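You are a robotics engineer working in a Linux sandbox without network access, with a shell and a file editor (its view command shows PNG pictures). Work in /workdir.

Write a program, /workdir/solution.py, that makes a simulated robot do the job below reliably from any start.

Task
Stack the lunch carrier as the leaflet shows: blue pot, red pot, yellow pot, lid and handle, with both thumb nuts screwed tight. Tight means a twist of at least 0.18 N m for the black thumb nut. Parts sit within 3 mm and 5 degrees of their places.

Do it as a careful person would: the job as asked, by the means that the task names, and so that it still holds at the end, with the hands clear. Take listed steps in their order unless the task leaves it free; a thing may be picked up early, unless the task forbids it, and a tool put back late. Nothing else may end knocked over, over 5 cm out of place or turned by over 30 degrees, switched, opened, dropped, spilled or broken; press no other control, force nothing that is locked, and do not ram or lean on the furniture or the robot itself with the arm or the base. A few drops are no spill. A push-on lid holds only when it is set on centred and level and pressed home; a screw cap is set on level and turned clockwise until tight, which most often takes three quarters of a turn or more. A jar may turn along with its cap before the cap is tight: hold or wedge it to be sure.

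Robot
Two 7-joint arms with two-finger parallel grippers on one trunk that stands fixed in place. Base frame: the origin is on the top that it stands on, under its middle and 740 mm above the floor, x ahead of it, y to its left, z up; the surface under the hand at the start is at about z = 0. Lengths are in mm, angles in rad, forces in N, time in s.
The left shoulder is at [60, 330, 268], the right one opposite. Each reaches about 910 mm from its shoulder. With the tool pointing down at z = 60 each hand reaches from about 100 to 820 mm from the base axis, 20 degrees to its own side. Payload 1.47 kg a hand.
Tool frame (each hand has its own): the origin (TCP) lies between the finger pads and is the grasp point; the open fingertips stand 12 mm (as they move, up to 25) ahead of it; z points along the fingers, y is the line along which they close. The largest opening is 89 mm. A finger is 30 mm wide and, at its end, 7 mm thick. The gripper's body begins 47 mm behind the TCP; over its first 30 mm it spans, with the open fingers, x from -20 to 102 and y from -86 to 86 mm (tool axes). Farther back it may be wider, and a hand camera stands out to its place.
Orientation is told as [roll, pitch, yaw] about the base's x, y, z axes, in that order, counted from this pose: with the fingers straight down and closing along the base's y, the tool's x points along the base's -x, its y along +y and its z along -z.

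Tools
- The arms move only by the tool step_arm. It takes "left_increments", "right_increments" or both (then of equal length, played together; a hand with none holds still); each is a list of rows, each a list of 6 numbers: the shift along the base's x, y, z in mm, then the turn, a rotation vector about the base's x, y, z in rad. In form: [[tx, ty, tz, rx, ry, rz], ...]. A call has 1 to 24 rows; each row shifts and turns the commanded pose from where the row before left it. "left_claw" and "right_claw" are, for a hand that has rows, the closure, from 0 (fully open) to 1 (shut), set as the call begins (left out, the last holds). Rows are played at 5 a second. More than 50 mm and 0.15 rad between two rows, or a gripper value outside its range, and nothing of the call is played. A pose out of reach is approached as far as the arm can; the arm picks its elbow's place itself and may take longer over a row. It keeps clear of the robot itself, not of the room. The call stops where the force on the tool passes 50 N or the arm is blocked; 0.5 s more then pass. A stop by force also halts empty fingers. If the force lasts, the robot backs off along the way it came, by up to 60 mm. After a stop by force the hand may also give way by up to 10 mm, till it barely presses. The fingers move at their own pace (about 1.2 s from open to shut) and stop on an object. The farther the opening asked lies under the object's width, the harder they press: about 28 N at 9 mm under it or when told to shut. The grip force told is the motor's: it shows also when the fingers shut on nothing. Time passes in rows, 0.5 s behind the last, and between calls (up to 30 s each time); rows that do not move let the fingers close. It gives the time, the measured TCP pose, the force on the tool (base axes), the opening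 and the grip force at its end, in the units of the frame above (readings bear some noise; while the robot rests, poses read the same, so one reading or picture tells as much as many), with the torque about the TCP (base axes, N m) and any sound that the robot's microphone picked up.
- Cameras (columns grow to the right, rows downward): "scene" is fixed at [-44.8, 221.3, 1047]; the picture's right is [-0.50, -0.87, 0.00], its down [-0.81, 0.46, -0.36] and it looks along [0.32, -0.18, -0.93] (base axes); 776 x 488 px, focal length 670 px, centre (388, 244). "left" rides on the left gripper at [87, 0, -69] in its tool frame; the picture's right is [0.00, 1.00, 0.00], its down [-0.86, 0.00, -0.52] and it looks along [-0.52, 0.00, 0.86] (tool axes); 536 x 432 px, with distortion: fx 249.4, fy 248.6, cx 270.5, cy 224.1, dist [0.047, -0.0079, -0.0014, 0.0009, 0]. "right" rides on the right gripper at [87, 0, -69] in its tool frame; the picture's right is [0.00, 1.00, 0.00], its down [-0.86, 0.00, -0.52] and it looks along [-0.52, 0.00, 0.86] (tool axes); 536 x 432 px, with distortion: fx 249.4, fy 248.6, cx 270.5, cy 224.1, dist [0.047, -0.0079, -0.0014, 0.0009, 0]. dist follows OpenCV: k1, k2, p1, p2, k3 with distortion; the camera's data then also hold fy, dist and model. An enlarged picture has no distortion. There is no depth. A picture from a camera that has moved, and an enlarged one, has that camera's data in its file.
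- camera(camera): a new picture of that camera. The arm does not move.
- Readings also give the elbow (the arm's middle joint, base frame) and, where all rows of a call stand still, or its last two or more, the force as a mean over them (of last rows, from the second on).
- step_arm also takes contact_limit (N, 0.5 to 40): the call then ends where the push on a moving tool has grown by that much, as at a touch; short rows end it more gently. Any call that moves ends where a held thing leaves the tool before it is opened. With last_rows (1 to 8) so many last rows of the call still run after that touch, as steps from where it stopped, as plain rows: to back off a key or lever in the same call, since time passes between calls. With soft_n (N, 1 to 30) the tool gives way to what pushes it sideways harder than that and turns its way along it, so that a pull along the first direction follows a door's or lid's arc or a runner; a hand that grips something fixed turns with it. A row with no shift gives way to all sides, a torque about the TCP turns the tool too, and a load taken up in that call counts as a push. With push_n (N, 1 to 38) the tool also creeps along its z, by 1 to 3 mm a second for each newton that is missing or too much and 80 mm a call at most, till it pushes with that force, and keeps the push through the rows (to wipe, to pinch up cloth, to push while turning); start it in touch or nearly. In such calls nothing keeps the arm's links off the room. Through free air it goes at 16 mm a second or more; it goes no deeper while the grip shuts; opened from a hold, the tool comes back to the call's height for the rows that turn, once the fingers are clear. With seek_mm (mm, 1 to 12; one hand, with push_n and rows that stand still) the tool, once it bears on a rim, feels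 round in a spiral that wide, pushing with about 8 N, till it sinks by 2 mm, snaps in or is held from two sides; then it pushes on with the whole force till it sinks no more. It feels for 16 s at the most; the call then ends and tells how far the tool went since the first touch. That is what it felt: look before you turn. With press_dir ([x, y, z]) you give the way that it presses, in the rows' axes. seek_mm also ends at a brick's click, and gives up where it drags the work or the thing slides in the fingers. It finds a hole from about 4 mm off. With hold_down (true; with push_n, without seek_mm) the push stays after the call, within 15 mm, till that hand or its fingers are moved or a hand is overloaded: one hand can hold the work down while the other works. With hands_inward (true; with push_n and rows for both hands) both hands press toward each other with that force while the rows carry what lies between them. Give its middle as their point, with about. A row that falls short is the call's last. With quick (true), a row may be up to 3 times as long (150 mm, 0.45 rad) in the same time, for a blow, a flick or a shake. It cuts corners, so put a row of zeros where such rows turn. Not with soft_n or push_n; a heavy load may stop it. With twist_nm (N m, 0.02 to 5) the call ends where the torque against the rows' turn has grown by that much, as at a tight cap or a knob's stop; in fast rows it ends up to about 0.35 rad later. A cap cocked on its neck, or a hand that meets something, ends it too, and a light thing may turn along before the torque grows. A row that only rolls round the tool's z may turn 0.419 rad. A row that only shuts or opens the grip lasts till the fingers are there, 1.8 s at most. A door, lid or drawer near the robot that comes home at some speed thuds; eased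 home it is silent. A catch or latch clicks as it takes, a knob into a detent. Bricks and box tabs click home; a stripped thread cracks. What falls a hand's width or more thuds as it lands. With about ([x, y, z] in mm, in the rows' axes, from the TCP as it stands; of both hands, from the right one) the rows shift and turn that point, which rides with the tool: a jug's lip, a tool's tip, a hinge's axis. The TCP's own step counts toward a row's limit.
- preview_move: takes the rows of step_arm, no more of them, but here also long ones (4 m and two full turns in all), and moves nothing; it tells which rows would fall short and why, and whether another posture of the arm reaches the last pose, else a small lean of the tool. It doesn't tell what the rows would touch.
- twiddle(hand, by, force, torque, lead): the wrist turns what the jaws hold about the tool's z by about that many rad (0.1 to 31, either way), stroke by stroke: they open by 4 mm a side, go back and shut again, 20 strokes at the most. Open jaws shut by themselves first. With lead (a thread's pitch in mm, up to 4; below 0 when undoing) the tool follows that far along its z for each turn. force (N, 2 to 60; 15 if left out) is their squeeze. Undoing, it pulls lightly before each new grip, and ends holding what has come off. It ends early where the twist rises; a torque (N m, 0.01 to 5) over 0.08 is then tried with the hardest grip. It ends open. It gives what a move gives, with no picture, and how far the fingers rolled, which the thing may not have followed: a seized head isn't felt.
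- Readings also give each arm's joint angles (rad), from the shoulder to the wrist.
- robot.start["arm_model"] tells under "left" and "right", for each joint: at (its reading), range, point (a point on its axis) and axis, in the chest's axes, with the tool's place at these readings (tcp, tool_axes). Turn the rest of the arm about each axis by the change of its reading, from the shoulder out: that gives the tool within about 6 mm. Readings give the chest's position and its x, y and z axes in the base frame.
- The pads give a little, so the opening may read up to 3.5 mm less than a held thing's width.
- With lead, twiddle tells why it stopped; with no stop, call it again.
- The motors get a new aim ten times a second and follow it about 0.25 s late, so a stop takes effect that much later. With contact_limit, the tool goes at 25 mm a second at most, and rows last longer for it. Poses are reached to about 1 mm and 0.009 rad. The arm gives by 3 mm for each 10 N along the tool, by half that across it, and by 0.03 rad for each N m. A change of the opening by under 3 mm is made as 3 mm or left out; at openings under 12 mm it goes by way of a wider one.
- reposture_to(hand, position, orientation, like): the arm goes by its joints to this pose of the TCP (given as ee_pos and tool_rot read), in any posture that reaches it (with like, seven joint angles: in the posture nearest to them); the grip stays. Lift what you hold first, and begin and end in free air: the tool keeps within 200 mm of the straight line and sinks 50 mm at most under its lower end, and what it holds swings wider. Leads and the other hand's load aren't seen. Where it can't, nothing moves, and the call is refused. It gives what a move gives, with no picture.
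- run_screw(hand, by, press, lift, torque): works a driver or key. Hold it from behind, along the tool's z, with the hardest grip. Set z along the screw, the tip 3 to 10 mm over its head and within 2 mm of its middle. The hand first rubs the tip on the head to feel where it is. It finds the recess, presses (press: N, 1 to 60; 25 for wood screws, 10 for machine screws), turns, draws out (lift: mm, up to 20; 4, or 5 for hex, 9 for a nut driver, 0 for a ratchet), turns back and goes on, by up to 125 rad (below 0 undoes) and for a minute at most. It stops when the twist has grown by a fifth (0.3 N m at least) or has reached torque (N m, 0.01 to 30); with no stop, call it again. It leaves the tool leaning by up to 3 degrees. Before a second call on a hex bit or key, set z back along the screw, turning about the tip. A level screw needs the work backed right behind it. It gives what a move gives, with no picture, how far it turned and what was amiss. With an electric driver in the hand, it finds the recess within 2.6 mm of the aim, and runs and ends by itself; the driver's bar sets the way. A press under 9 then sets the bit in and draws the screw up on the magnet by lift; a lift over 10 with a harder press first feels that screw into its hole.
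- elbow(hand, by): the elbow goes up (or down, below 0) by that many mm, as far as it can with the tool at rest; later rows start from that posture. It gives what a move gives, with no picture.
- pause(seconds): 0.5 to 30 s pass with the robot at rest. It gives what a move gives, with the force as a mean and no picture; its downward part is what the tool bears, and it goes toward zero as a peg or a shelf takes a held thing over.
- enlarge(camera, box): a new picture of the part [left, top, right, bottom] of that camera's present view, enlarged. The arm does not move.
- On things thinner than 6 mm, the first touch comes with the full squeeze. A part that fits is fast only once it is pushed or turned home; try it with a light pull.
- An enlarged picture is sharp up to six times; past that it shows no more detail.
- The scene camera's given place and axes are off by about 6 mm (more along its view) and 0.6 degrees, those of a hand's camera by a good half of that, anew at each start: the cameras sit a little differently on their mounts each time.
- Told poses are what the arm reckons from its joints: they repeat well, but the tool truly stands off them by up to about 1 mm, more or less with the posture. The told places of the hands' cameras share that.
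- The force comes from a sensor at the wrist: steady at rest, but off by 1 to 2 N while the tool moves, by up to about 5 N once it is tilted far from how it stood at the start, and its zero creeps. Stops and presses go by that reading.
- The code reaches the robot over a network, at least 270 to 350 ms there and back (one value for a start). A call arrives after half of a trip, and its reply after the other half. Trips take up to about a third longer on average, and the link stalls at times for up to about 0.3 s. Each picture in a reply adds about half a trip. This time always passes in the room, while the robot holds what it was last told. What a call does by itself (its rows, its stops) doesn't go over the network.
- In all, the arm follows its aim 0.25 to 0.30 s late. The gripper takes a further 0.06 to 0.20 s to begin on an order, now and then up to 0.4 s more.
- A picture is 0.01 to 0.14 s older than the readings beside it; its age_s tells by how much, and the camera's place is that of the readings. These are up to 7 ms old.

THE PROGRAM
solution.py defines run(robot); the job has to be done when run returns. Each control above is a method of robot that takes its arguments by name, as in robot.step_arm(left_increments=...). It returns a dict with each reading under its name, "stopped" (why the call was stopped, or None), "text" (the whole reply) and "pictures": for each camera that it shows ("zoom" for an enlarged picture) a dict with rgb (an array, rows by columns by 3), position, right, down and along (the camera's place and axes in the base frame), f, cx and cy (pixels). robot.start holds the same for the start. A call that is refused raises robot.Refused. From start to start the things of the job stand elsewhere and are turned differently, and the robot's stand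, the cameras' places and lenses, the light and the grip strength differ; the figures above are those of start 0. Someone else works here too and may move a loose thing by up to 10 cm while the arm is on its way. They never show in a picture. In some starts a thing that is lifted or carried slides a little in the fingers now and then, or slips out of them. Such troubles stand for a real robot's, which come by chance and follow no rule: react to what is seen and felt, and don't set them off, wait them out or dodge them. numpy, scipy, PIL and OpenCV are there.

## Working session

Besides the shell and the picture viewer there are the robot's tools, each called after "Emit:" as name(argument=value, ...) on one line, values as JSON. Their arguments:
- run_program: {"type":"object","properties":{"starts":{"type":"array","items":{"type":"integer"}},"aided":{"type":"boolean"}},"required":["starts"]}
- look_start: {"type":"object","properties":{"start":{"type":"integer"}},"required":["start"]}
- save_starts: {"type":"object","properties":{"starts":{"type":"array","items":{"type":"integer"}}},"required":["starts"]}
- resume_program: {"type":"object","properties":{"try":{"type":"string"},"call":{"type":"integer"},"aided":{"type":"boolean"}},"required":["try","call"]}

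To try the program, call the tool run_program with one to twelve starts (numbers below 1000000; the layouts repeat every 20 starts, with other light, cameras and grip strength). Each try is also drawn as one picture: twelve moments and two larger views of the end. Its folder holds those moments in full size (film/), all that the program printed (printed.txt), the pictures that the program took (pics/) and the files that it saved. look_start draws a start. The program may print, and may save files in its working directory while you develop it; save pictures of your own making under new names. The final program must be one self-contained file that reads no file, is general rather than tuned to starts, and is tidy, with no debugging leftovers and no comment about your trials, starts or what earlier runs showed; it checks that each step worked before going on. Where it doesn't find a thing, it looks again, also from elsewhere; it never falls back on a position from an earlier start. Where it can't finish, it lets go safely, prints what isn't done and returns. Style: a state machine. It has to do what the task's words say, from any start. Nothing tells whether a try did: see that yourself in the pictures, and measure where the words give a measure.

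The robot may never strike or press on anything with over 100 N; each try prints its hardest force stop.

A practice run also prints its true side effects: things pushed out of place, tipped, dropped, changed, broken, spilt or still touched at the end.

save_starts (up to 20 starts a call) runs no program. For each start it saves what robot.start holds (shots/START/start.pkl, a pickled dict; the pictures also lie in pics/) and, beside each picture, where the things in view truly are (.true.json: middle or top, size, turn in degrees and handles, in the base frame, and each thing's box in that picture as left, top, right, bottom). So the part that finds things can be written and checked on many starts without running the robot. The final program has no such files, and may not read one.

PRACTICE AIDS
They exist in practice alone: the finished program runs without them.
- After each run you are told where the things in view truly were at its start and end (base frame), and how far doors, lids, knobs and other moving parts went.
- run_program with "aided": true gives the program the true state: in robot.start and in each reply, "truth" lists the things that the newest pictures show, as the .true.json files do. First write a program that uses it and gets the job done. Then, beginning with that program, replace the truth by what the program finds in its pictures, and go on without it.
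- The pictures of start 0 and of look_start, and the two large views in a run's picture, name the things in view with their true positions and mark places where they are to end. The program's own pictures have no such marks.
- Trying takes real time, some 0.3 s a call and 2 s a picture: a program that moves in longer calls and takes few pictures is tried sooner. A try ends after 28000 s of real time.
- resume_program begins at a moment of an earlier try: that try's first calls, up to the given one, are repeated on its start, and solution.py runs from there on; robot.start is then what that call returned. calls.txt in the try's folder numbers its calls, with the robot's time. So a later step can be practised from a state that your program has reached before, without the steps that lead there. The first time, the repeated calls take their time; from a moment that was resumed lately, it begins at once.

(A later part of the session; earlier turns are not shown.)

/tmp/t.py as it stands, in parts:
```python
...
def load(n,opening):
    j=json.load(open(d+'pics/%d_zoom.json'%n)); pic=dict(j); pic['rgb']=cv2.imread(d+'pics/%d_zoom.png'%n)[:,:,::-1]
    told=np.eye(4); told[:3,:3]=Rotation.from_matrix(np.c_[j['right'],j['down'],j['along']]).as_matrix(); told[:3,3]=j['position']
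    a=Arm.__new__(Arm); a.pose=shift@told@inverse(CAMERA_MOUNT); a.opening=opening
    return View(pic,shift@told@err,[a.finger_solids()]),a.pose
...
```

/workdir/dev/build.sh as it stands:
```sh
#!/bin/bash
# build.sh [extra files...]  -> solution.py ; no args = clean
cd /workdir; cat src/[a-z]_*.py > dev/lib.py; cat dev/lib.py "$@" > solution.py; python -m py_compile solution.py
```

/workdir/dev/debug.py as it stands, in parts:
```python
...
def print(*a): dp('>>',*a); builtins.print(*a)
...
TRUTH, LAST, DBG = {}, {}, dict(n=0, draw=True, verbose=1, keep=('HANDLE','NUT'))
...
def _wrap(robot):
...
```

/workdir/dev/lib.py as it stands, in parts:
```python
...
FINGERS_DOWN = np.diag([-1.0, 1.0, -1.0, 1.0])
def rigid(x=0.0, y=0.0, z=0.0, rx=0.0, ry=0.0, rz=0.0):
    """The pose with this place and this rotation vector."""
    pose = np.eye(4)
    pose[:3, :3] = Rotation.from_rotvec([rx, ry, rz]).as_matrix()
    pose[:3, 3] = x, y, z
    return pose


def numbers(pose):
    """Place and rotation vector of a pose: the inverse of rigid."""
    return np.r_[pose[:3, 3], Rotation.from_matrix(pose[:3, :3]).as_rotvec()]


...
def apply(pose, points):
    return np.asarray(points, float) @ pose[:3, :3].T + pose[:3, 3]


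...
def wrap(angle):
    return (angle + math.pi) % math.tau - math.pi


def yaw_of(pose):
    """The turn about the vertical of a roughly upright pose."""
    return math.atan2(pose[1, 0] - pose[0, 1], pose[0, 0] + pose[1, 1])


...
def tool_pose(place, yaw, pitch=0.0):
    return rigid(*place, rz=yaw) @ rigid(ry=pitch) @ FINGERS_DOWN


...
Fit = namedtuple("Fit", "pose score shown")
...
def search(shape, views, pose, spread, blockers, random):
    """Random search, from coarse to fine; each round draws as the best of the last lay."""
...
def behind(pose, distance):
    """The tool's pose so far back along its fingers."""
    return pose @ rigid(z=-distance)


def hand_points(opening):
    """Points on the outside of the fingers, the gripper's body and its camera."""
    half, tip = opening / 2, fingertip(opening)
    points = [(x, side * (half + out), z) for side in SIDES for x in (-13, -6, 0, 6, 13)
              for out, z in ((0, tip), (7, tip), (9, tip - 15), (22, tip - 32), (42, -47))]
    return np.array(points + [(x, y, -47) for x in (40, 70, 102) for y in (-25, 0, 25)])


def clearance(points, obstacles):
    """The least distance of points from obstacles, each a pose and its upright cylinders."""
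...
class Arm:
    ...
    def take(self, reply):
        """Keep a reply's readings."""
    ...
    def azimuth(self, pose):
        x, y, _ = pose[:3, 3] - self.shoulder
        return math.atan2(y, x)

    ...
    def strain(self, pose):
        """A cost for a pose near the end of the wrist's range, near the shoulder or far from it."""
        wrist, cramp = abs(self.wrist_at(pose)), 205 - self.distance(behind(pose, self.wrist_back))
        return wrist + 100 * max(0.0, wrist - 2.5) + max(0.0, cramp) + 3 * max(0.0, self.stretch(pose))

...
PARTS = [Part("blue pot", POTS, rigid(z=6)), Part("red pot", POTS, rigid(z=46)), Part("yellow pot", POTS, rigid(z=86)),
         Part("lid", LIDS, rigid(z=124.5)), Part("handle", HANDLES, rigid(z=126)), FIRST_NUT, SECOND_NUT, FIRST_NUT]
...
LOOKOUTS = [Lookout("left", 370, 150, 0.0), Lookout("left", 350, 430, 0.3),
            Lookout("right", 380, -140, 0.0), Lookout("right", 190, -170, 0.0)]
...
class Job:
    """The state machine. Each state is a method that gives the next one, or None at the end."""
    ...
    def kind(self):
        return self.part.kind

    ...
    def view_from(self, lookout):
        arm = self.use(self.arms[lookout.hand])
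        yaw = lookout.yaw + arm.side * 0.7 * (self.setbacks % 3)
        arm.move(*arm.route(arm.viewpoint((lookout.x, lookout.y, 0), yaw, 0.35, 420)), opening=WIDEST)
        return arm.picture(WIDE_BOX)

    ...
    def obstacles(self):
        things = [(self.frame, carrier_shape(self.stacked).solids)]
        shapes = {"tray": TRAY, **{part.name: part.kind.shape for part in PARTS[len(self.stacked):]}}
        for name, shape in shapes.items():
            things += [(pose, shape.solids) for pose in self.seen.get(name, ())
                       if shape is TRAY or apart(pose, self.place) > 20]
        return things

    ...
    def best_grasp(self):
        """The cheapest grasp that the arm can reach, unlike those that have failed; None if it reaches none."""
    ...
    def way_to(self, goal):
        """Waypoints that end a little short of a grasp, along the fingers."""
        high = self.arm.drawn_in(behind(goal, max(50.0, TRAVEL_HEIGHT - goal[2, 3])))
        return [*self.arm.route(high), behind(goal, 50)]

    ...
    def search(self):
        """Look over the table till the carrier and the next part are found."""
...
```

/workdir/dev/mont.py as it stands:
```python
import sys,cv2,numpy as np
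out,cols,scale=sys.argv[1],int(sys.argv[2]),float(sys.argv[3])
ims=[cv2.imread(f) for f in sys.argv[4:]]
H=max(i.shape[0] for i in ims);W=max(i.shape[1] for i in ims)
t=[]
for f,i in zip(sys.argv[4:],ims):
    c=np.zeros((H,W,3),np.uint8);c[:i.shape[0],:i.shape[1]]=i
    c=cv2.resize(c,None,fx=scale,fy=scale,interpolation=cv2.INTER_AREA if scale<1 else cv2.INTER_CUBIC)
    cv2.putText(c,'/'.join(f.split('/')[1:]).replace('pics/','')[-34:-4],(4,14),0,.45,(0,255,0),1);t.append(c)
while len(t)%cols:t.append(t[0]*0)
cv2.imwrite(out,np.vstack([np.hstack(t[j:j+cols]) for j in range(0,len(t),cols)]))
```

```bash
cd /workdir && sed -n '/inspect_nut/,$p' runs/020_start37/dbg.txt | grep -v "screw nut\|slid" | cut -c1-150 | awk 'NR<5 || (NR>40 && NR<85)'; grep -h "^t:\|right_joint\|right_ee_pos" runs/020_start25/text.txt | paste - - - | awk '{t=$2+0} t>620 && t<800' | cut -c1-140 | awk 'NR%4==1'
```

```text
720s inspect_nut nut
   m68 carrier [406.2  98.   -0.1]/46.7/t0.3 sc 0.48 n 481  
   m69 NUT [457.4 152.1 162.7]/56.6/t0.1 sc 0.73 n 120  [457,152,169]/20/t0 [265,-250,13]/63/t0
   true frame [405,99,88]/-134/t0 part [457,152,169]/20/t0 [265,-250,13]/63/t0
   m86 carrier [405.   94.6  -1.5]/46.5/t0.9 sc 0.48 n 480  
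   m87 NUT [456.9 151.  162.6]/56.9/t0.9 sc 0.73 n 120  [456,151,169]/21/t0 [354,44,170]/-177/t0
   m88 NUT [456.5 150.8 162.3]/56.9/t0.1 sc 0.69 n 122  [456,151,169]/21/t0 [354,44,170]/-177/t0
   true frame [405,97,88]/-134/t0 part [456,151,169]/21/t0 [354,44,170]/-177/t0
970s tighten nut
   m89 NUT [456.8 150.6 162.1]/56.9/t0.1 sc 0.68 n 122  [456,151,169]/21/t0 [354,44,170]/-177/t0
   tw -1 3 39 41 -1 -1 -2
982s inspect_nut nut
   m90 carrier [404.8  94.7  -1.4]/46.4/t0.9 sc 0.49 n 479  
   m91 NUT [457.  151.  162.6]/56.2/t1.1 sc 0.74 n 120  [456,151,169]/20/t0 [354,44,170]/-177/t0
   true frame [405,97,88]/-134/t0 part [456,151,169]/20/t0 [354,44,170]/-177/t0
>> nut: it is stuck above the handle
986s recover nut
994s inspect_nut nut
   m92 carrier [404.7  94.5  -1.5]/46.7/t0.9 sc 0.48 n 477  
   m93 NUT [457.  150.8 162.8]/56.1/t0.6 sc 0.73 n 120  [456,151,169]/20/t0 [354,44,170]/-177/t0
   m94 NUT [456.9 150.7 162.4]/56.2/t0.0 sc 0.70 n 122  [456,151,169]/20/t0 [354,44,170]/-177/t0
   true frame [405,97,88]/-134/t0 part [456,151,169]/20/t0 [354,44,170]/-177/t0
1008s tighten nut
   m95 NUT [456.7 150.6 162.3]/56.2/t0.0 sc 0.67 n 123  [456,151,169]/20/t0 [354,44,170]/-177/t0
   tw -2 -3 19 36 33 -1 -1 -2
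1021s inspect_nut nut
   m96 carrier [404.9  95.3  -1.6]/45.4/t0.9 sc 0.48 n 479  
   m97 NUT [457.9 150.9 162.5]/54.5/t0.7 sc 0.73 n 121  [457,151,169]/18/t0 [353,46,170]/-178/t0
   true frame [405,98,88]/-135/t0 part [457,151,169]/18/t0 [353,46,170]/-178/t0
>> nut: it is stuck above the handle
1024s recover nut
1032s inspect_nut nut
   m98 carrier [404.8  95.4  -1.5]/45.5/t0.9 sc 0.46 n 481  
   m99 NUT [457.9 150.8 162.2]/54.4/t1.5 sc 0.73 n 121  [457,151,169]/18/t0 [353,46,170]/-178/t0
   m100 NUT [457.7 150.5 162.3]/54.6/t0.0 sc 0.70 n 122  [457,151,169]/18/t0 [353,46,170]/-178/t0
   true frame [405,98,88]/-135/t0 part [457,151,169]/18/t0 [353,46,170]/-178/t0
1042s tighten nut
   m101 NUT [457.6 150.8 162.1]/54.5/t0.1 sc 0.68 n 123  [457,151,169]/18/t0 [353,46,170]/-178/t0
   tw -1 -2 40 45 -2 -2 -1
1054s inspect_nut nut
   m102 carrier [404.6  95.7  -1.3]/45.4/t0.8 sc 0.47 n 483  
   m103 NUT [457.9 150.8 162.6]/53.8/t1.2 sc 0.73 n 121  [457,151,169]/17/t0 [353,46,170]/-178/t0
   true frame [405,98,88]/-135/t0 part [457,151,169]/17/t0 [353,46,170]/-178/t0
>> nut: it is stuck above the handle
1058s recover nut
1066s inspect_nut nut
   m104 carrier [404.8  95.8  -1.5]/45.3/t0.8 sc 0.47 n 480  
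   m105 NUT [458.  151.  162.5]/53.6/t1.1 sc 0.73 n 121  [457,151,169]/17/t0 [353,46,170]/-178/t0
t: 621.7	right_ee_pos: [300.1, -478.8, 339.8]	right_joint angles: [0.131, -0.77, -0.442, 2.286, -0.3, 1.574, -1.845]
t: 646.4	right_ee_pos: [243.4, -241.8, 300.5]	right_joint angles: [0.014, -1.037, 0.248, 2.562, 0.215, 1.597, 0.134]
t: 657.5	right_ee_pos: [245.0, -242.1, 36.2]	right_joint angles: [1.286, -1.026, -1.279, 3.075, -1.25, 1.044, 1.199]
t: 670.6	right_ee_pos: [404.7, -161.1, 324.0]	right_joint angles: [2.45, -1.604, -0.794, 1.848, -0.951, 2.161, -0.965]
t: 685.9	right_ee_pos: [255.6, -240.8, 34.2]	right_joint angles: [1.644, -1.328, -1.525, 2.784, -1.161, 1.468, 1.201]
t: 696.8	right_ee_pos: [318.6, -237.0, 242.0]	right_joint angles: [1.801, -1.215, -1.005, 2.318, -0.656, 1.838, 1.143]
t: 716.1	right_ee_pos: [263.4, -237.3, 65.7]	right_joint angles: [1.834, -1.534, -1.489, 2.562, -1.014, 1.785, 1.199]
t: 728.8	right_ee_pos: [263.5, -238.5, 60.4]	right_joint angles: [1.826, -1.543, -1.501, 2.569, -1.035, 1.782, 1.201]
t: 746.7	right_ee_pos: [254.5, -204.7, 78.7]	right_joint angles: [2.203, -0.925, -1.388, 2.623, -0.934, 1.581, 0.265]
t: 755.3	right_ee_pos: [252.0, -219.7, 68.7]	right_joint angles: [2.149, -0.927, -1.396, 2.669, -0.969, 1.562, 0.258]
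t: 767.5	right_ee_pos: [274.1, -63.9, 35.2]	right_joint angles: [2.882, -0.934, -1.674, 2.456, -1.323, 1.529, -0.206]
t: 778.0	right_ee_pos: [281.3, -71.0, 60.1]	right_joint angles: [2.377, -1.513, -1.45, 2.573, -1.436, 1.588, -1.333]
t: 787.5	right_ee_pos: [280.3, -71.5, 250.7]	right_joint angles: [2.477, -1.354, -0.949, 2.307, -0.974, 1.85, -1.344]
t: 797.9	right_ee_pos: [344.9, 117.2, 304.0]	right_joint angles: [3.063, -0.723, -1.574, 1.546, -0.705, 1.588, 1.403]
```

```bash
cd /workdir
cat > dev/x_probe.py <<'E'
def run(robot):
    _wrap(robot); job=Job(robot); v=job.view_from(LOOKOUTS[3]); arm=job.arm
    print(LAST['arm']['right_joint angles'],LAST['arm']['right_elbow'])
    r=robot.elbow(hand='right',by=400); arm.take(r); print(r['t']-LAST['t'],r['right_joint angles'],r['right_elbow'],r['text'][-200:])
    az=1.44; why={}
    for rad in (92,100,125,160):
        for lean in (-0.3,-0.5,-0.7,0.5):
            row=''
            for dy in (-0.9,-0.6,-0.3,0,0.3,0.6,0.9):
                tips=tool_pose((60+rad*math.cos(az),-330+rad*math.sin(az),3+11*abs(lean)),az+dy+(lean<0)*math.pi,lean)@rigid(12*lean); g=behind(tips,24.5)
                rows=arm.rows([*job.way_to(g),g],150,0.5); t=robot.preview_move(right_increments=rows)['text']
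                if 'every row is in reach' in t: row+=' .  '
                else:
                    import re; m=re.search(r'row (\d+): ([^;]*);',t); k=why.setdefault(m.group(2) if m else t[:200],chr(65+len(why))); row+=' %s%d '%(k,len(rows)-int(m.group(1)) if m else -1)
            print(rad,lean,row)
    print(why)
E
dev/build.sh dev/debug.py dev/x_probe.py; python dev/mont.py /tmp/m.png 3 0.8 runs/020_start21/m055_FRAME.jpg runs/020_start21/m056_NUT.jpg; python -c "
import cv2,numpy as np
a=cv2.imread('runs/020_start21/m055_FRAME.jpg'); b=np.hstack([cv2.imread(f) for f in ('runs/020_start21/m056_NUT.jpg','runs/020_start25/m068_NUT.jpg','runs/020_start29/m072_NUT.jpg')]); print(a.shape,b.shape)
cv2.imwrite('/tmp/m.png',cv2.resize(np.vstack([a,cv2.resize(b,a.shape[1::-1])]),None,fx=.85,fy=.85))"
```

```text
(434, 1608, 3) (434, 1608, 3)
```

Emit:
run_program(starts=[32], aided=true)

```text
start 32: the program ran to its end; ended at 45 s after 115 calls; force stops 0; side effects: none; picture: runs/021_start32/film.png
truly, at the start (base frame, mm): lunch carrier frame middle [337.0, 147.0, 88.0], turned 35.0 degrees; blue lunch pot middle [375.0, 406.0, 27.0], turned -86.0 degrees; red lunch pot middle [393.0, -85.0, 27.0], turned -90.0 degrees; yellow lunch pot middle [229.0, 395.0, 27.0], turned -86.0 degrees; white lunch pot lid middle [245.0, -57.0, 21.0], turned -90.0 degrees; carrying handle middle [340.0, -213.0, 41.0], turned 0.0 degrees; black thumb nut middle [76.0, -162.0, 8.0], turned 11.0 degrees; lunch carrier leaflet middle [585.0, 145.0, 133.0], turned -90.0 degrees; brown parts tray middle [320.0, -115.0, 9.0], turned -90.0 degrees; brown parts tray middle [302.0, 401.0, 7.0], turned -86.0 degrees
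truly, at the end (base frame, mm): lunch carrier frame middle [337.0, 147.0, 88.0], turned 35.0 degrees; blue lunch pot middle [375.0, 406.0, 27.0], turned -86.0 degrees; red lunch pot middle [393.0, -85.0, 27.0], turned -90.0 degrees; yellow lunch pot middle [229.0, 395.0, 27.0], turned -86.0 degrees; white lunch pot lid middle [245.0, -57.0, 21.0], turned -90.0 degrees; carrying handle middle [340.0, -213.0, 41.0], turned 0.0 degrees; black thumb nut middle [76.0, -162.0, 8.0], turned 11.0 degrees; black thumb nut middle [73.0, -231.0, 8.0], turned -66.0 degrees; lunch carrier leaflet middle [585.0, 145.0, 133.0], turned -90.0 degrees; brown parts tray middle [320.0, -115.0, 9.0], turned -90.0 degrees; brown parts tray middle [302.0, 401.0, 7.0], turned -86.0 degrees
[1.372, -0.771, -0.539, 2.302, -0.075, 1.735, -2.149] [51.9, -504.0, 510.1]
2.2 [0.88, -0.641, -0.222, 2.3, 0.096, 1.737, -2.423] [-16.0, -441.0, 533.8] right_elbow: [-16.0, -441.0, 533.8]
right hand out of reach, approached as far as the arm can: row 1
chest position: [-0.0, -0.0, 268.1]
chest axes: [[1.0, 0.0, 0.0], [0.0, 1.0, 0.0], [0.0, 0.0, 1.0]]
92 -0.3  A1  A1  A0  A0  A0  A1  A1 
92 -0.5  A1  A0  .   .   .   A4  A4 
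92 -0.7  A0  A0  .   .   .   A5  A4 
92 0.5  A1  A1  A1  A1  A1  A0  A3 
100 -0.3  A1  A0  .   .   .   A0  A1 
100 -0.5  A0  A0  .   .   .   A4  A4 
100 -0.7  A0  A0  .   .   A3  A5  A4 
100 0.5  A0  A0  A0  A0  A0  A0  A4 
125 -0.3  .   .   .   .   .   .   .  
125 -0.5  .   .   .   .   .   A4  A4 
125 -0.7  .   .   .   .   A4  A5  A4 
125 0.5  .   .   .   .   .   A4  A4 
160 -0.3  .   .   .   .   .   .   A4 
160 -0.5  .   .   .   .   .   A3  A4 
160 -0.7  .   .   .   .   A2  A4  A5 
160 0.5  .   .   .   .   .   A5  A4 
{"the arm would meet the robot's body": 'A'}
```

View /tmp/m.png

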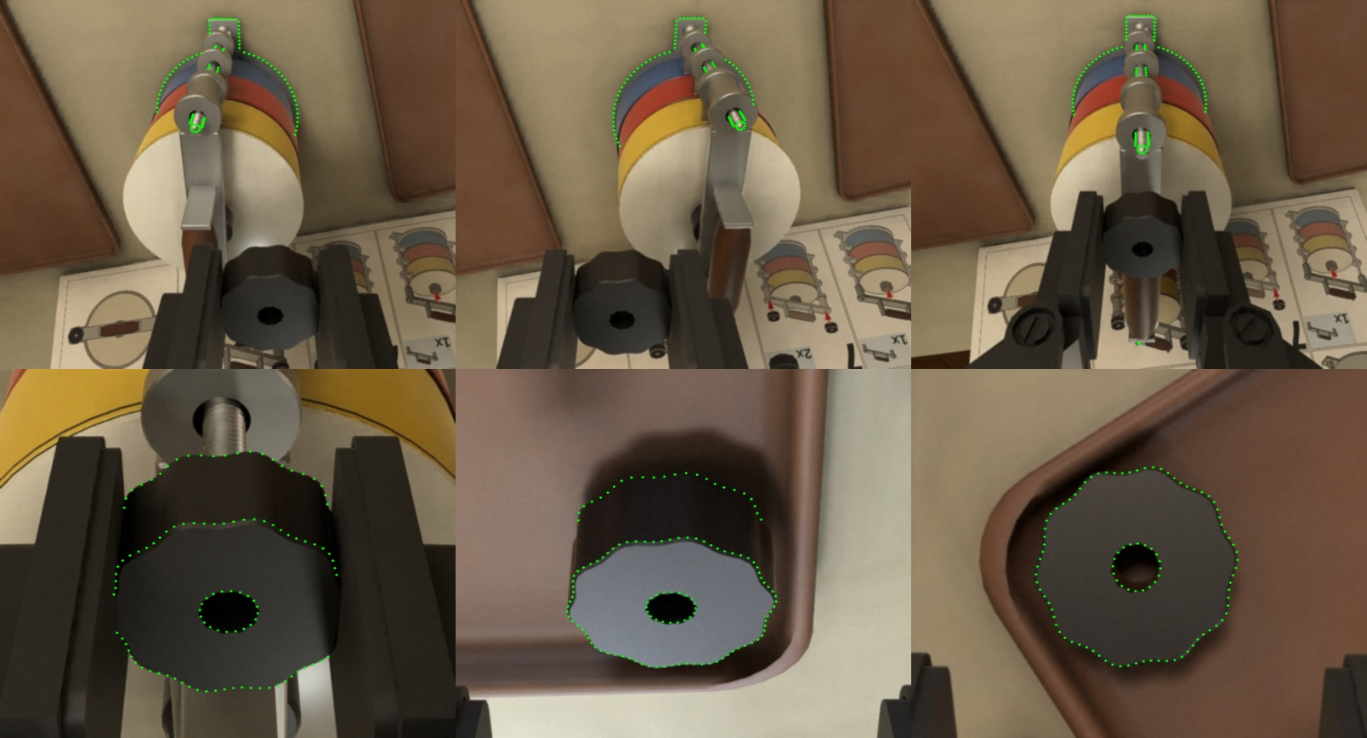

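```bash
cd /workdir && cat > dev/t_grasp.py <<'E'
import sys,glob,pickle; sys.path.insert(0,'/workdir/dev')
exec(open('/workdir/dev/lib.py').read())
folder,pat=sys.argv[1:3]
class R:
    start=pickle.load(open('/workdir/runs/%s/start.pkl'%folder,'rb'))
job=Job(R); k=pickle.load(open(sorted(glob.glob('/workdir/runs/%s/state_%s*.pkl'%(folder,pat)))[0],'rb'))
job.stacked=PARTS[:k['stacked']]; job.arm=job.arms[k['hand']]
for n in('seen','frame','place'): setattr(job,n,k.get(n))
if len(sys.argv)>3: job.tray=Fit(rigid(*map(float,sys.argv[3:5]),0,rz=float(sys.argv[5])),1,1)
print(job.place[:3,3],{n:len(v) for n,v in job.seen.items()})
def reaches(*w):
    g=w[-1]; a=job.arm; e=g@FINGERS_DOWN; yaw=yaw_of(e); gr=[x for x in job.kind.grasps if np.allclose(job.place@x.pose,g)][0]
    print('dy %.2f lean %.2f open %d pen %.0f strain %.1f gap %.1f'%(wrap(yaw-a.azimuth(job.place)),numbers(rigid(rz=-yaw)@e)[4],gr.opening,gr.penalty,a.strain(g),clearance(apply(g,hand_points(gr.opening)),job.obstacles())),np.round(g[:3,3])); return False
job.arm.reaches=reaches; job.best_grasp()
E
python dev/t_grasp.py 020_start32 0375; grep -n "preview" runs/020_start32/calls.txt | head -3 | cut -c1-600
```

```text
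6:6 18.7 s preview_move
15:15 35.4 s preview_move
48:48 103.5 s preview_moveTraceback (most recent call last):
  File "/workdir/dev/t_grasp.py", line 6, in <module>
    job=Job(R); k=pickle.load(open(sorted(glob.glob('/workdir/runs/%s/state_%s*.pkl'%(folder,pat)))[0],'rb'))
                                   ~~~~~~~~~~~~~~~~~~~~~~~~~~~~~~~~~~~~~~~~~~~~~~~~~~~~~~~~~~~~~~~~^^^
IndexError: list index out of range
```

```bash
cd /workdir && ls && ls src dev && wc -l src/*.py && cat src/f_job.py
```

```text
__pycache__
dev
pics
runs
shots
solution.py
src
start0
tmp
dev:
base0.py
build.sh
debug.py
draw.py
feat.pkl
feat2.pkl
geo.py
lib.py
mont.py
montage.py
survey_solution.py
t_cal.py
t_feat.py
t_feat2.py
t_grasp.py
t_survey.py
x_nut.py
x_nut2.py
x_probe.py

src:
a_geometry.py
b_shapes.py
c_vision.py
d_arm.py
e_parts.py
f_job.py
   74 src/a_geometry.py
  170 src/b_shapes.py
  220 src/c_vision.py
  201 src/d_arm.py
   80 src/e_parts.py
  508 src/f_job.py
 1253 total
# -------------------------------------------------------------------------------------- job

Lookout = namedtuple("Lookout", "hand x y yaw")
LOOKOUTS = [Lookout("left", 370, 150, 0.0), Lookout("left", 350, 430, 0.3),
            Lookout("right", 380, -140, 0.0), Lookout("right", 190, -170, 0.0)]
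SPARE_LOOKOUTS = [Lookout("right", 330, 40, 0.0), Lookout("right", 360, -380, -0.8),
                  Lookout("left", 220, 130, 0.0), Lookout("left", 330, 600, 1.3)]
SHARED_SPOTS = list(product((280, 310, 340), (-150, -110, -70)))
WIDE_BOX = (70, 0, 466, 320)
MOST_SETBACKS = 8
STROKE, MOST_STROKES = math.tau / 5, 70
THREAD_PITCH = 1.0
NUT_GRIP, NUT_CLEAR = 29.0, 37.0
SNUG, TIGHT = 0.15, 0.26


class Job:
    """The state machine. Each state is a method that gives the next one, or None at the end."""

    def __init__(self, robot):
        self.robot = robot
        self.arms = {name: Arm(robot, name) for name in ("left", "right")}
        self.arm = self.arms["right"]
        self.stacked = []
        self.seen = {}
        self.visits = Counter()
        self.frame = None
        self.place = self.grasp = self.held = self.seat = None
        self.setbacks = self.strokes = 0
        self.failed_grasps = []
        self.tightened = False

    @property
    def part(self):
        return PARTS[len(self.stacked)]

    @property
    def kind(self):
        return self.part.kind

    def run(self):
        state = self.search
        while state:
            try:
                state = state()
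            except (Setback, self.robot.Refused) as trouble:
                print(f"{self.part.name}: {trouble}")
                self.setbacks += 1
                state = (self.recover if self.setbacks < MOST_SETBACKS
                         else self.give_up if self.setbacks < MOST_SETBACKS + 2 else None)

    # Moving

    def go(self, *waypoints, **options):
        if not self.arm.move(*waypoints, **options):
            raise Setback("the hand did not get where it was to go")

    def park(self):
        arm = self.arm
        arm.move(*arm.route(tool_pose((300, arm.side * 480, 340), arm.side * 1.5)))

    def use(self, arm):
        if arm is not self.arm:
            self.park()
            self.arm = arm
        return arm

    def let_go(self):
        arm = self.arm
        arm.grip(self.kind.width + 14)
        self.held = None
        arm.move(behind(arm.pose, 25), step=8)
        arm.move(arm.withdrawn())

    def set_down(self):
        """Let the held part down on its place till it bears, and let go."""
        arm, goal = self.arm, self.place @ inverse(self.held)
        self.go(*arm.route(rigid(z=20) @ goal, 250 * (apart(goal, arm.pose) > 30)))
        arm.move(rigid(z=-15) @ goal, step=1.5, contact_limit=2.5)
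        if arm.pose[2, 3] > goal[2, 3] + 8:
            raise Setback("something is in the way of setting it down")
        self.let_go()

    # Looking

    def view_from(self, lookout):
        arm = self.use(self.arms[lookout.hand])
        yaw = lookout.yaw + arm.side * 0.7 * (self.setbacks % 3)
        arm.move(*arm.route(arm.viewpoint((lookout.x, lookout.y, 0), yaw, 0.35, 420)), opening=WIDEST)
        return arm.picture(WIDE_BOX)

    def survey(self, lookout):
        """Note what shows from a lookout; gives the poses of the loose parts by their names."""
        view, found = self.view_from(lookout), {}
        self.visits[lookout] += 1
        for shape in {part.kind.shape for part in PARTS[len(self.stacked):]}:
            for fit in sightings(shape, view, TRAY_FLOOR / 2 if shape is NUT else TRAY_FLOOR):
                found.setdefault(name_of(shape, view, fit), []).append(fit.pose)
        if self.frame is None:
            self.sight_carrier(view)
        if self.kind is NUTS:
            found["tray"] = [fit.pose for fit in sightings(TRAY, view, 0)[:1] if fit.score > 0.45]
        self.seen.update({name: poses for name, poses in found.items() if name and poses})
        return found

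    def sight_carrier(self, view):
        fits = [fit for fit in sightings(carrier_shape(self.stacked), view, 0) if fit.score > 0.34]
        if fits:
            self.frame = fits[0].pose if self.frame is None else min(
                (fits[0].pose @ rigid(rz=yaw) for yaw in HALF_TURNS),
                key=lambda pose: abs(wrap(yaw_of(pose) - yaw_of(self.frame))))
        return bool(fits)

    def look_at(self, shape, pose, margin=12.0):
        return self.arm.look(apply(pose, shape.edges[:, :3]), margin)

    def past_load(self, view):
        view.blockers.append((self.arm.pose @ self.held, self.kind.shape.solids))
        return view

    def measure_hold(self):
        """Find how the part lies in the fingers; gives how far it has slid."""
        arm, shape = self.arm, self.kind.shape
        if not arm.holds(self.kind.width):
            raise Setback("it has slipped out of the fingers")
        guess = arm.pose @ self.held
        view = self.look_at(shape, guess, 8)
        fit = measure(shape, [view], guess, shape.held())
        if fit.score < 0.48:
            fit = max(fit, measure(shape, [view], guess, 2.5 * shape.held(), tries=10), key=lambda fit: fit.score)
        if fit.score < 0.35:
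            raise Setback("it does not show in the fingers")
        self.held = inverse(arm.pose) @ fit.pose
        return length(apply(fit.pose, shape.top[:, :3]) - apply(guess, shape.top[:, :3]), axis=1).max()

    def holds_well(self):
        """Whether the part is deep enough in the fingers, and about upright."""
        grip = apply(self.held, [*self.grasp.pose[:2, 3] * (self.kind is POTS), self.kind.top])
        return fingertip(self.arm.opening) - grip[2] > 6 and tilt_of(self.held) < 0.24

    def is_seated(self, pose):
        place = inverse(self.frame @ self.part.seat) @ pose
        return length(place[:2, 3]) < 2.8 and abs(place[2, 3]) < 2.2 and tilt_of(place) < 0.05

    def measure_nut(self, off):
        """The pose of the nut on its rod, if it is so far from its last known place."""
        guess = levelled(self.place)
        fit = measure(NUT, [self.look_at(NUT, guess)], guess, np.array([2, 2, off, 0.01, 0.01, 0.25]))
        if fit.score < 0.42:
            raise Setback("it is not on the rod")
        return fit.pose

    # Planning

    def serves(self, arm):
        """Whether a hand can bring the part over its seat."""
        return arm.stretch(tool_pose(at_height(self.frame @ self.part.seat, ROD_TOP + 100)[:3, 3], 0)) < 0

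    def hands_for(self, place):
        """Both hands: first one that can stack the part, else that on its side of the carrier."""
        return sorted(self.arms.values(), key=lambda arm: (not self.serves(arm), arm.side * (self.frame - place)[1, 3]))

    def obstacles(self):
        things = [(self.frame, carrier_shape(self.stacked).solids)]
        shapes = {"tray": TRAY, **{part.name: part.kind.shape for part in PARTS[len(self.stacked):]}}
        for name, shape in shapes.items():
            things += [(pose, shape.solids) for pose in self.seen.get(name, ())
                       if shape is TRAY or apart(pose, self.place) > 20]
        return things

    def cost(self, pose, opening, obstacles):
        """A pose is the better, the easier on the arm, the nearer to the robot and the clearer of things."""
        points = apply(pose, hand_points(opening))
        gap = clearance(points, obstacles)
        return self.arm.strain(pose) + points[:, 0].max() / 25 + max(0.0, 6 - gap) ** 2 + 100 * (gap < 0)

    def best_seat(self, held):
        """The cost and the seat, among those that differ by a turn, that suit a hold best."""
        yaws, swings = ALL_ROUND if self.kind is LIDS else HALF_TURNS, [0.0]
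        if self.kind is NUTS:
            yaws, swings = np.subtract(HALF_TURNS, yaw_of(inverse(held) @ FINGERS_DOWN)), [STROKE / 2, -STROKE / 2]
        seats = [self.part.seat @ rigid(rz=yaw) for yaw in yaws]
        costs = [max(self.cost(self.frame @ seat @ rigid(rz=swing) @ inverse(held), self.kind.width, [])
                     for swing in swings) for seat in seats]
        return min(costs), seats[np.argmin(costs)]

    def best_grasp(self):
        """The cheapest grasp that the arm can reach, unlike those that have failed; None if it reaches none."""
        arm, obstacles, grasps = self.arm, self.obstacles(), self.kind.grasps
        goals = [self.place @ grasp.pose for grasp in grasps]
        costs = np.array([grasp.penalty + self.cost(goal, grasp.opening, obstacles) for grasp, goal in zip(grasps, goals)])
        if self.kind.shape in (POT, HANDLE):
            costs += [self.best_seat(inverse(grasp.pose))[0] for grasp in grasps]
        failed = list(self.failed_grasps)
        for _ in range(12):
            unlike = [[length(increment(goal, bad) / (8, 8, 4, 0.15, 0.15, 0.4)) for bad in failed] for goal in goals]
            best = np.argmin(costs + 150 * np.exp(-np.square(unlike)).sum(1))
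            if arm.reaches(*self.way_to(goals[best]), goals[best]):
                return grasps[best]
            failed.append(goals[best])
        return None

    def way_to(self, goal):
        """Waypoints that end a little short of a grasp, along the fingers."""
        high = self.arm.drawn_in(behind(goal, max(50.0, TRAVEL_HEIGHT - goal[2, 3])))
        return [*self.arm.route(high), behind(goal, 50)]

    def over_seat(self, gap):
        """The tool's pose that holds the part over its seat, so far short of the rods' tips."""
        return self.frame @ at_height(self.seat, ROD_TOP + gap - self.kind.entry) @ inverse(self.held)

    def beside_seat(self):
        """Poses from which the carrier shows past the held part."""
        high = self.over_seat(self.kind.entry + 95)
        return [self.arm.drawn_in(high @ rigid(y=self.held[1, 3] + side * 55))
                for side in SIDES if side * self.held[1, 3] > -20]

    # States: fetching a part

    def search(self):
        """Look over the table till the carrier and the next part are found."""
        name, known = self.part.name, self.seen.get(self.part.name)
        order = sorted(LOOKOUTS, key=lambda lookout: apart(known[0], rigid(lookout.x, lookout.y))
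                       if known else self.visits[lookout])
        for lookout in order + SPARE_LOOKOUTS:
            found = self.survey(lookout)
            if found.get(name) and self.frame is not None:
                places = sorted(found[name], key=lambda place: self.hands_for(place)[0].distance(place))
                self.place = places[self.setbacks // 2 % len(places)]
                return self.approach
        raise Setback("it is not to be seen" if self.frame is not None else "the frame is not to be seen")

    def calibrate(self):
        """Learn how this hand's camera sits, from views all round the part."""
        arm, shape, views, shifts = self.arm, self.kind.shape, [], []
        for turn, pitch, distance in ((0.5, 0.4, 260), (1.7, -0.1, 200), (2.9, 0.4, 200), (4.2, 0.0, 260)):
            yaw = arm.azimuth(self.place) + arm.side * turn
            arm.move(arm.viewpoint(apply(self.place, shape.centre), yaw, pitch, distance))
            views.append(self.look_at(shape, self.place, 20))
            shifts.append((arm.camera() - views[-1].camera)[:3, 3])
        pose, error = calibrate(shape, views, self.place)
        for view in views:
            view.camera = view.camera @ error
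        if min(assess(shape, [view], pose).score for view in views) < 0.35:
            raise Setback("it is not where it was")
        arm.mount_error, arm.camera_shift, arm.calibrated = error, rigid(*np.mean(shifts, 0)), True
        self.place = arm.camera_shift @ pose
        return self.approach

    def approach(self):
        """Choose the hand and the grasp, go over the part and take a close look at it."""
        shape = self.kind.shape
        for arm in self.hands_for(self.place):
            self.use(arm)
            self.grasp = self.best_grasp()
            if self.grasp:
                break
        else:
            raise Setback("it is out of reach")
        if not arm.calibrated:
            return self.calibrate
        self.go(*self.way_to(self.place @ self.grasp.pose), opening=self.grasp.opening)
        view = self.look_at(shape, self.place)
        fit = measure(shape, [view], self.place, shape.standing(3) + tilt_of(self.place) * np.r_[0, 0, 0, 0.5, 0.5, 0])
        if name_of(shape, view, fit) != self.part.name:
            raise Setback("it is not where it was")
        if shape is NUT:
            fit = fit._replace(pose=rigid(*fit.pose[:3, 3], rz=yaw_of(self.place)))
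        self.place = fit.pose
        return self.pick

    def pick(self):
        arm, goal = self.arm, self.place @ self.grasp.pose
        self.failed_grasps.append(goal)
        self.go(behind(goal, 28))
        arm.move(goal, step=3, contact_limit=3)
        if length(increment(arm.pose, goal)[:3]) > 3:
            raise Setback("the fingers met something")
        arm.grip(0)
        if not arm.holds(self.kind.width):
            raise Setback("the fingers missed it")
        self.failed_grasps.pop()
        self.held = inverse(arm.pose) @ self.place
        self.go(rigid(z=15) @ goal, behind(rigid(z=15) @ goal, 20), step=8)
        self.measure_hold()
        if self.kind is NUTS:
            self.go(arm.withdrawn())
        return self.aim

    def put_down(self):
        """Set the part down to take it anew: where it was, or on a free spot that both hands reach."""
        arm, obstacles, spots = self.arm, self.obstacles(), [self.place]
        if self.kind is NUTS or not self.serves(arm):
            spots = [rigid(x, y, TRAY_FLOOR, rz=yaw) for x, y in SHARED_SPOTS for yaw in ALL_ROUND[::5]]
            obstacles.append((self.place, self.kind.shape.solids))
        outline = self.kind.shape.edges[:, :3] * (1, 1, 0)
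        self.place = min(spots, key=lambda spot: self.cost(spot @ inverse(self.held), self.kind.width, obstacles)
                         + max(0.0, 45 - clearance(apply(spot, outline), obstacles)))
        self.set_down()
        self.seen[self.part.name] = [self.place]
        self.setbacks += 1
        return self.approach if self.setbacks < MOST_SETBACKS else self.give_up

    # States: stacking it

    def aim(self):
        """Measure the rods and the held part with the same camera, and bring them into line."""
        arm, views, carrier = self.arm, [], carrier_shape(self.stacked)
        if not (self.serves(arm) and self.holds_well()):
            return self.put_down
        self.seat = self.best_seat(self.held)[1]
        for pose in self.beside_seat():
            self.go(*arm.route(pose, pose[2, 3]))
            views.append(self.past_load(self.look_at(FRAME, self.frame, 15)))
        if not arm.holds(self.kind.width):
            raise Setback("it has slipped out of the fingers")
        fit = measure(carrier, views, self.frame, FRAME.standing(5))
        if min(assess(carrier, [view], fit.pose).score for view in views) < 0.3:
            return self.seek_carrier
        self.frame = fit.pose
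        self.go(*arm.route(self.over_seat(35), 0))
        self.measure_hold()
        views.append(self.past_load(self.look_at(FRAME, self.frame, 15)))
        if assess(carrier, views[-1:], self.frame, tolerance=1.0).score < 0.2:
            raise Setback("the carrier is not where it was")
        shape, blockers = FRAME, [(self.frame @ part.seat, part.kind.shape.solids) for part in self.stacked]
        if self.kind is LIDS:
            shape, blockers = carrier, []
        self.frame = measure(shape, views, self.frame, FRAME.standing(1, 1), blockers).pose
        for _ in range(3):
            self.go(self.over_seat(8), step=10)
            if self.measure_hold() < 2 or self.kind.shape in (LID, NUT):
                break
        arm.home_in(self.over_seat(8))
        return self.start_nut if self.kind is NUTS else self.lower if self.kind is LIDS else self.thread

    def seek_carrier(self):
        """Look round with a free hand for a carrier that has been moved."""
        worker, (x, y) = self.arm, self.frame[:2, 3]
        scout = next(arm for arm in self.arms.values() if (arm is worker) == (self.held is None))
        for ahead, left in ((0, 0), (-70, 70), (-70, -70), (70, 0)):
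            if self.sight_carrier(self.view_from(Lookout(scout.name, x + ahead, y + left, 0.0))):
                break
        self.use(worker)
        raise Setback("the carrier is not where it was")

    def thread(self):
        """Ease the part's two holes over the rods' tips."""
        if not self.arm.move(self.over_seat(-6), step=1.5, contact_limit=3):
            raise Setback("it met a rod's tip")
        return self.lower

    def lower(self):
        """Let the part down till it bears, and see that it is in its seat."""
        arm = self.arm
        for _ in range(4):
            goal = self.frame @ self.seat @ inverse(self.held)
            arm.move(at_height(goal, arm.pose[2, 3] + 1), step=2)
            if arm.pose[2, 3] < goal[2, 3] + 12 or arm.move(rigid(z=10) @ goal, step=5, contact_limit=5):
                arm.move(rigid(z=-6) @ goal, step=1.5, contact_limit=4)
            self.measure_hold()
            if self.is_seated(arm.pose @ self.held):
                self.let_go()
                return self.inspect
        raise Setback("it does not go down into its seat")

    def inspect(self):
        """With the hand clear, see whether the part is in its seat."""
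        arm, shape = self.arm, self.kind.shape
        guess = self.frame @ self.seat
        arm.move(*arm.route(arm.viewpoint(apply(guess, shape.centre), yaw_of(arm.pose @ FINGERS_DOWN), 0.2,
                                          340 - guess[2, 3]), 0), opening=WIDEST)
        view = self.look_at(shape, guess, 20)
        fit = measure(shape, [view], guess, shape.held())
        if name_of(shape, view, fit) != self.part.name:
            raise Setback("it is not on the carrier")
        if self.is_seated(fit.pose):
            return self.advance
        self.place = fit.pose
        self.setbacks += 1
        return self.approach if self.setbacks < MOST_SETBACKS else self.give_up

    def advance(self):
        self.stacked.append(self.part)
        self.setbacks = self.strokes = 0
        self.seat, self.failed_grasps, self.tightened = None, [], False
        if len(self.stacked) == len(PARTS):
            self.park()
            print("The carrier is stacked and both nuts are tight.")
            return None
        return self.inspect_nut if self.stacked[-1] is SECOND_NUT else self.search

    # States: the nuts

    def start_nut(self):
        """Slip the nut over the rod's tip, down to where its thread begins."""
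        arm = self.arm
        arm.move(self.over_seat(-12), step=1.5, contact_limit=3)
        if (inverse(self.frame) @ arm.pose @ self.held)[2, 3] > ROD_TOP - 4:
            arm.play([STILL] * 3, push_n=5, seek_mm=3, press_dir=[0, 0, -1])
        self.measure_hold()
        nut = inverse(self.frame) @ arm.pose @ self.held
        if nut[2, 3] > ROD_TOP - 3 or apart(nut, self.seat) > 5:
            raise Setback("it did not go onto the rod")
        arm.grip(NUT_CLEAR)
        self.held, self.place = None, self.frame @ nut
        self.seat = self.part.seat @ rigid(rz=yaw_of(inverse(self.frame) @ arm.pose @ FINGERS_DOWN))
        return self.screw

    def round_nut(self, turn=0.0):
        """The tool's pose round the nut on its rod, with the fingers either side of the handle."""
        return tool_pose(apply(self.place, [0, 0, NUT_GRIP]), yaw_of(self.frame @ self.seat) + turn)

    def start_stroke(self):
        """Follow the nut and swing the open fingers back."""
        nut = self.measure_nut(2)
        self.place = nut if apart(nut, self.place) > 1.5 else at_height(self.place, nut[2, 3])
        if self.strokes > MOST_STROKES:
            raise Setback("it does not run down its thread")
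        self.go(self.round_nut(STROKE / 2), step=3)

    def screw(self):
        """Run the nut down by one turn, or till it is snug."""
        arm = self.arm
        self.start_stroke()
        for _ in range(round(math.tau / STROKE)):
            self.strokes += 1
            if not arm.roll(STROKE, 5, opening=0, twist_nm=SNUG):
                arm.grip(NUT_CLEAR)
                return self.tighten
            arm.roll(-STROKE, 3, opening=NUT_CLEAR)
        self.place = rigid(z=-THREAD_PITCH) @ self.place
        return self.screw

    def tighten(self):
        """Turn on for a stroke, in steps that shrink as the twist grows, till the nut bears it."""
        arm = self.arm
        self.start_stroke()
        self.strokes += 1
        rest, twists, turned, step = arm.twist, [0.0, 0.0], 0.0, 0.02
        arm.grip(0)
        while twists[-2] < TIGHT and turned < STROKE:
            arm.roll(step, 2)
            turned += step
            twists = sorted(twists + [arm.twist - rest])
            step = float(np.interp(twists[-1], [0.1, 0.2, TIGHT - 0.01, TIGHT], [0.2, 0.1, 0.06, 0.015]))
        if twists[-2] < TIGHT:
            arm.grip(NUT_CLEAR)
            return self.tighten if twists[-2] > SNUG / 2 else self.screw
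        self.tightened = True
        self.let_go()
        return self.inspect_nut

    def inspect_nut(self):
        """With the hand clear, see how the nut sits; take hold of it unless it was just tightened."""
        self.place = self.frame @ self.part.seat
        arm = self.use(self.arm if self.serves(self.arm) else self.hands_for(self.place)[0])
        self.seat = self.best_seat(inverse(tool_pose((0, 0, NUT_GRIP), 0)))[1]
        self.go(*arm.route(arm.drawn_in(behind(self.round_nut(), 90)), 250), opening=WIDEST)
        carrier = carrier_shape(self.stacked)
        fit = measure(carrier, [self.look_at(carrier, self.frame, 15)], self.frame, FRAME.standing(7))
        if fit.score < 0.3:
            return self.seek_carrier
        self.frame = fit.pose
        self.place = self.frame @ self.part.seat @ rigid(z=3)
        self.place = self.measure_nut(4)
        if self.tightened and self.is_seated(self.place):
            return self.advance
        if self.tightened:
            raise Setback("it is stuck above the handle")
        self.go(behind(self.round_nut(), 22), opening=NUT_CLEAR)
        self.place = self.measure_nut(2)
        arm.home_in(behind(self.round_nut(), 22))
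        self.go(self.round_nut(), step=3, contact_limit=3)
        return self.tighten

    # States: after a setback

    def recover(self):
        arm = self.arm
        if self.held is not None and arm.holds(self.kind.width):
            arm.move(arm.drawn_in(at_height(arm.pose, max(arm.pose[2, 3], 270))), step=8)
            self.measure_hold()
            return self.aim
        self.let_go()
        self.tightened = False
        return self.search if self.seat is None else self.inspect_once

    def inspect_once(self):
        """See whether the part is on the carrier; if not, it has to be sought again."""
        try:
            return self.inspect_nut() if self.kind is NUTS else self.inspect()
        except Setback:
            return self.search

    def give_up(self):
        """Set down what is held, clear the hands and tell what is left to do."""
        print("Not done:", ", ".join(part.name for part in PARTS[len(self.stacked):]))
        if self.held is not None and self.arm.holds(self.kind.width):
            self.set_down()
        else:
            self.let_go()
        self.park()
        return None


def run(robot):
    Job(robot).run()
```

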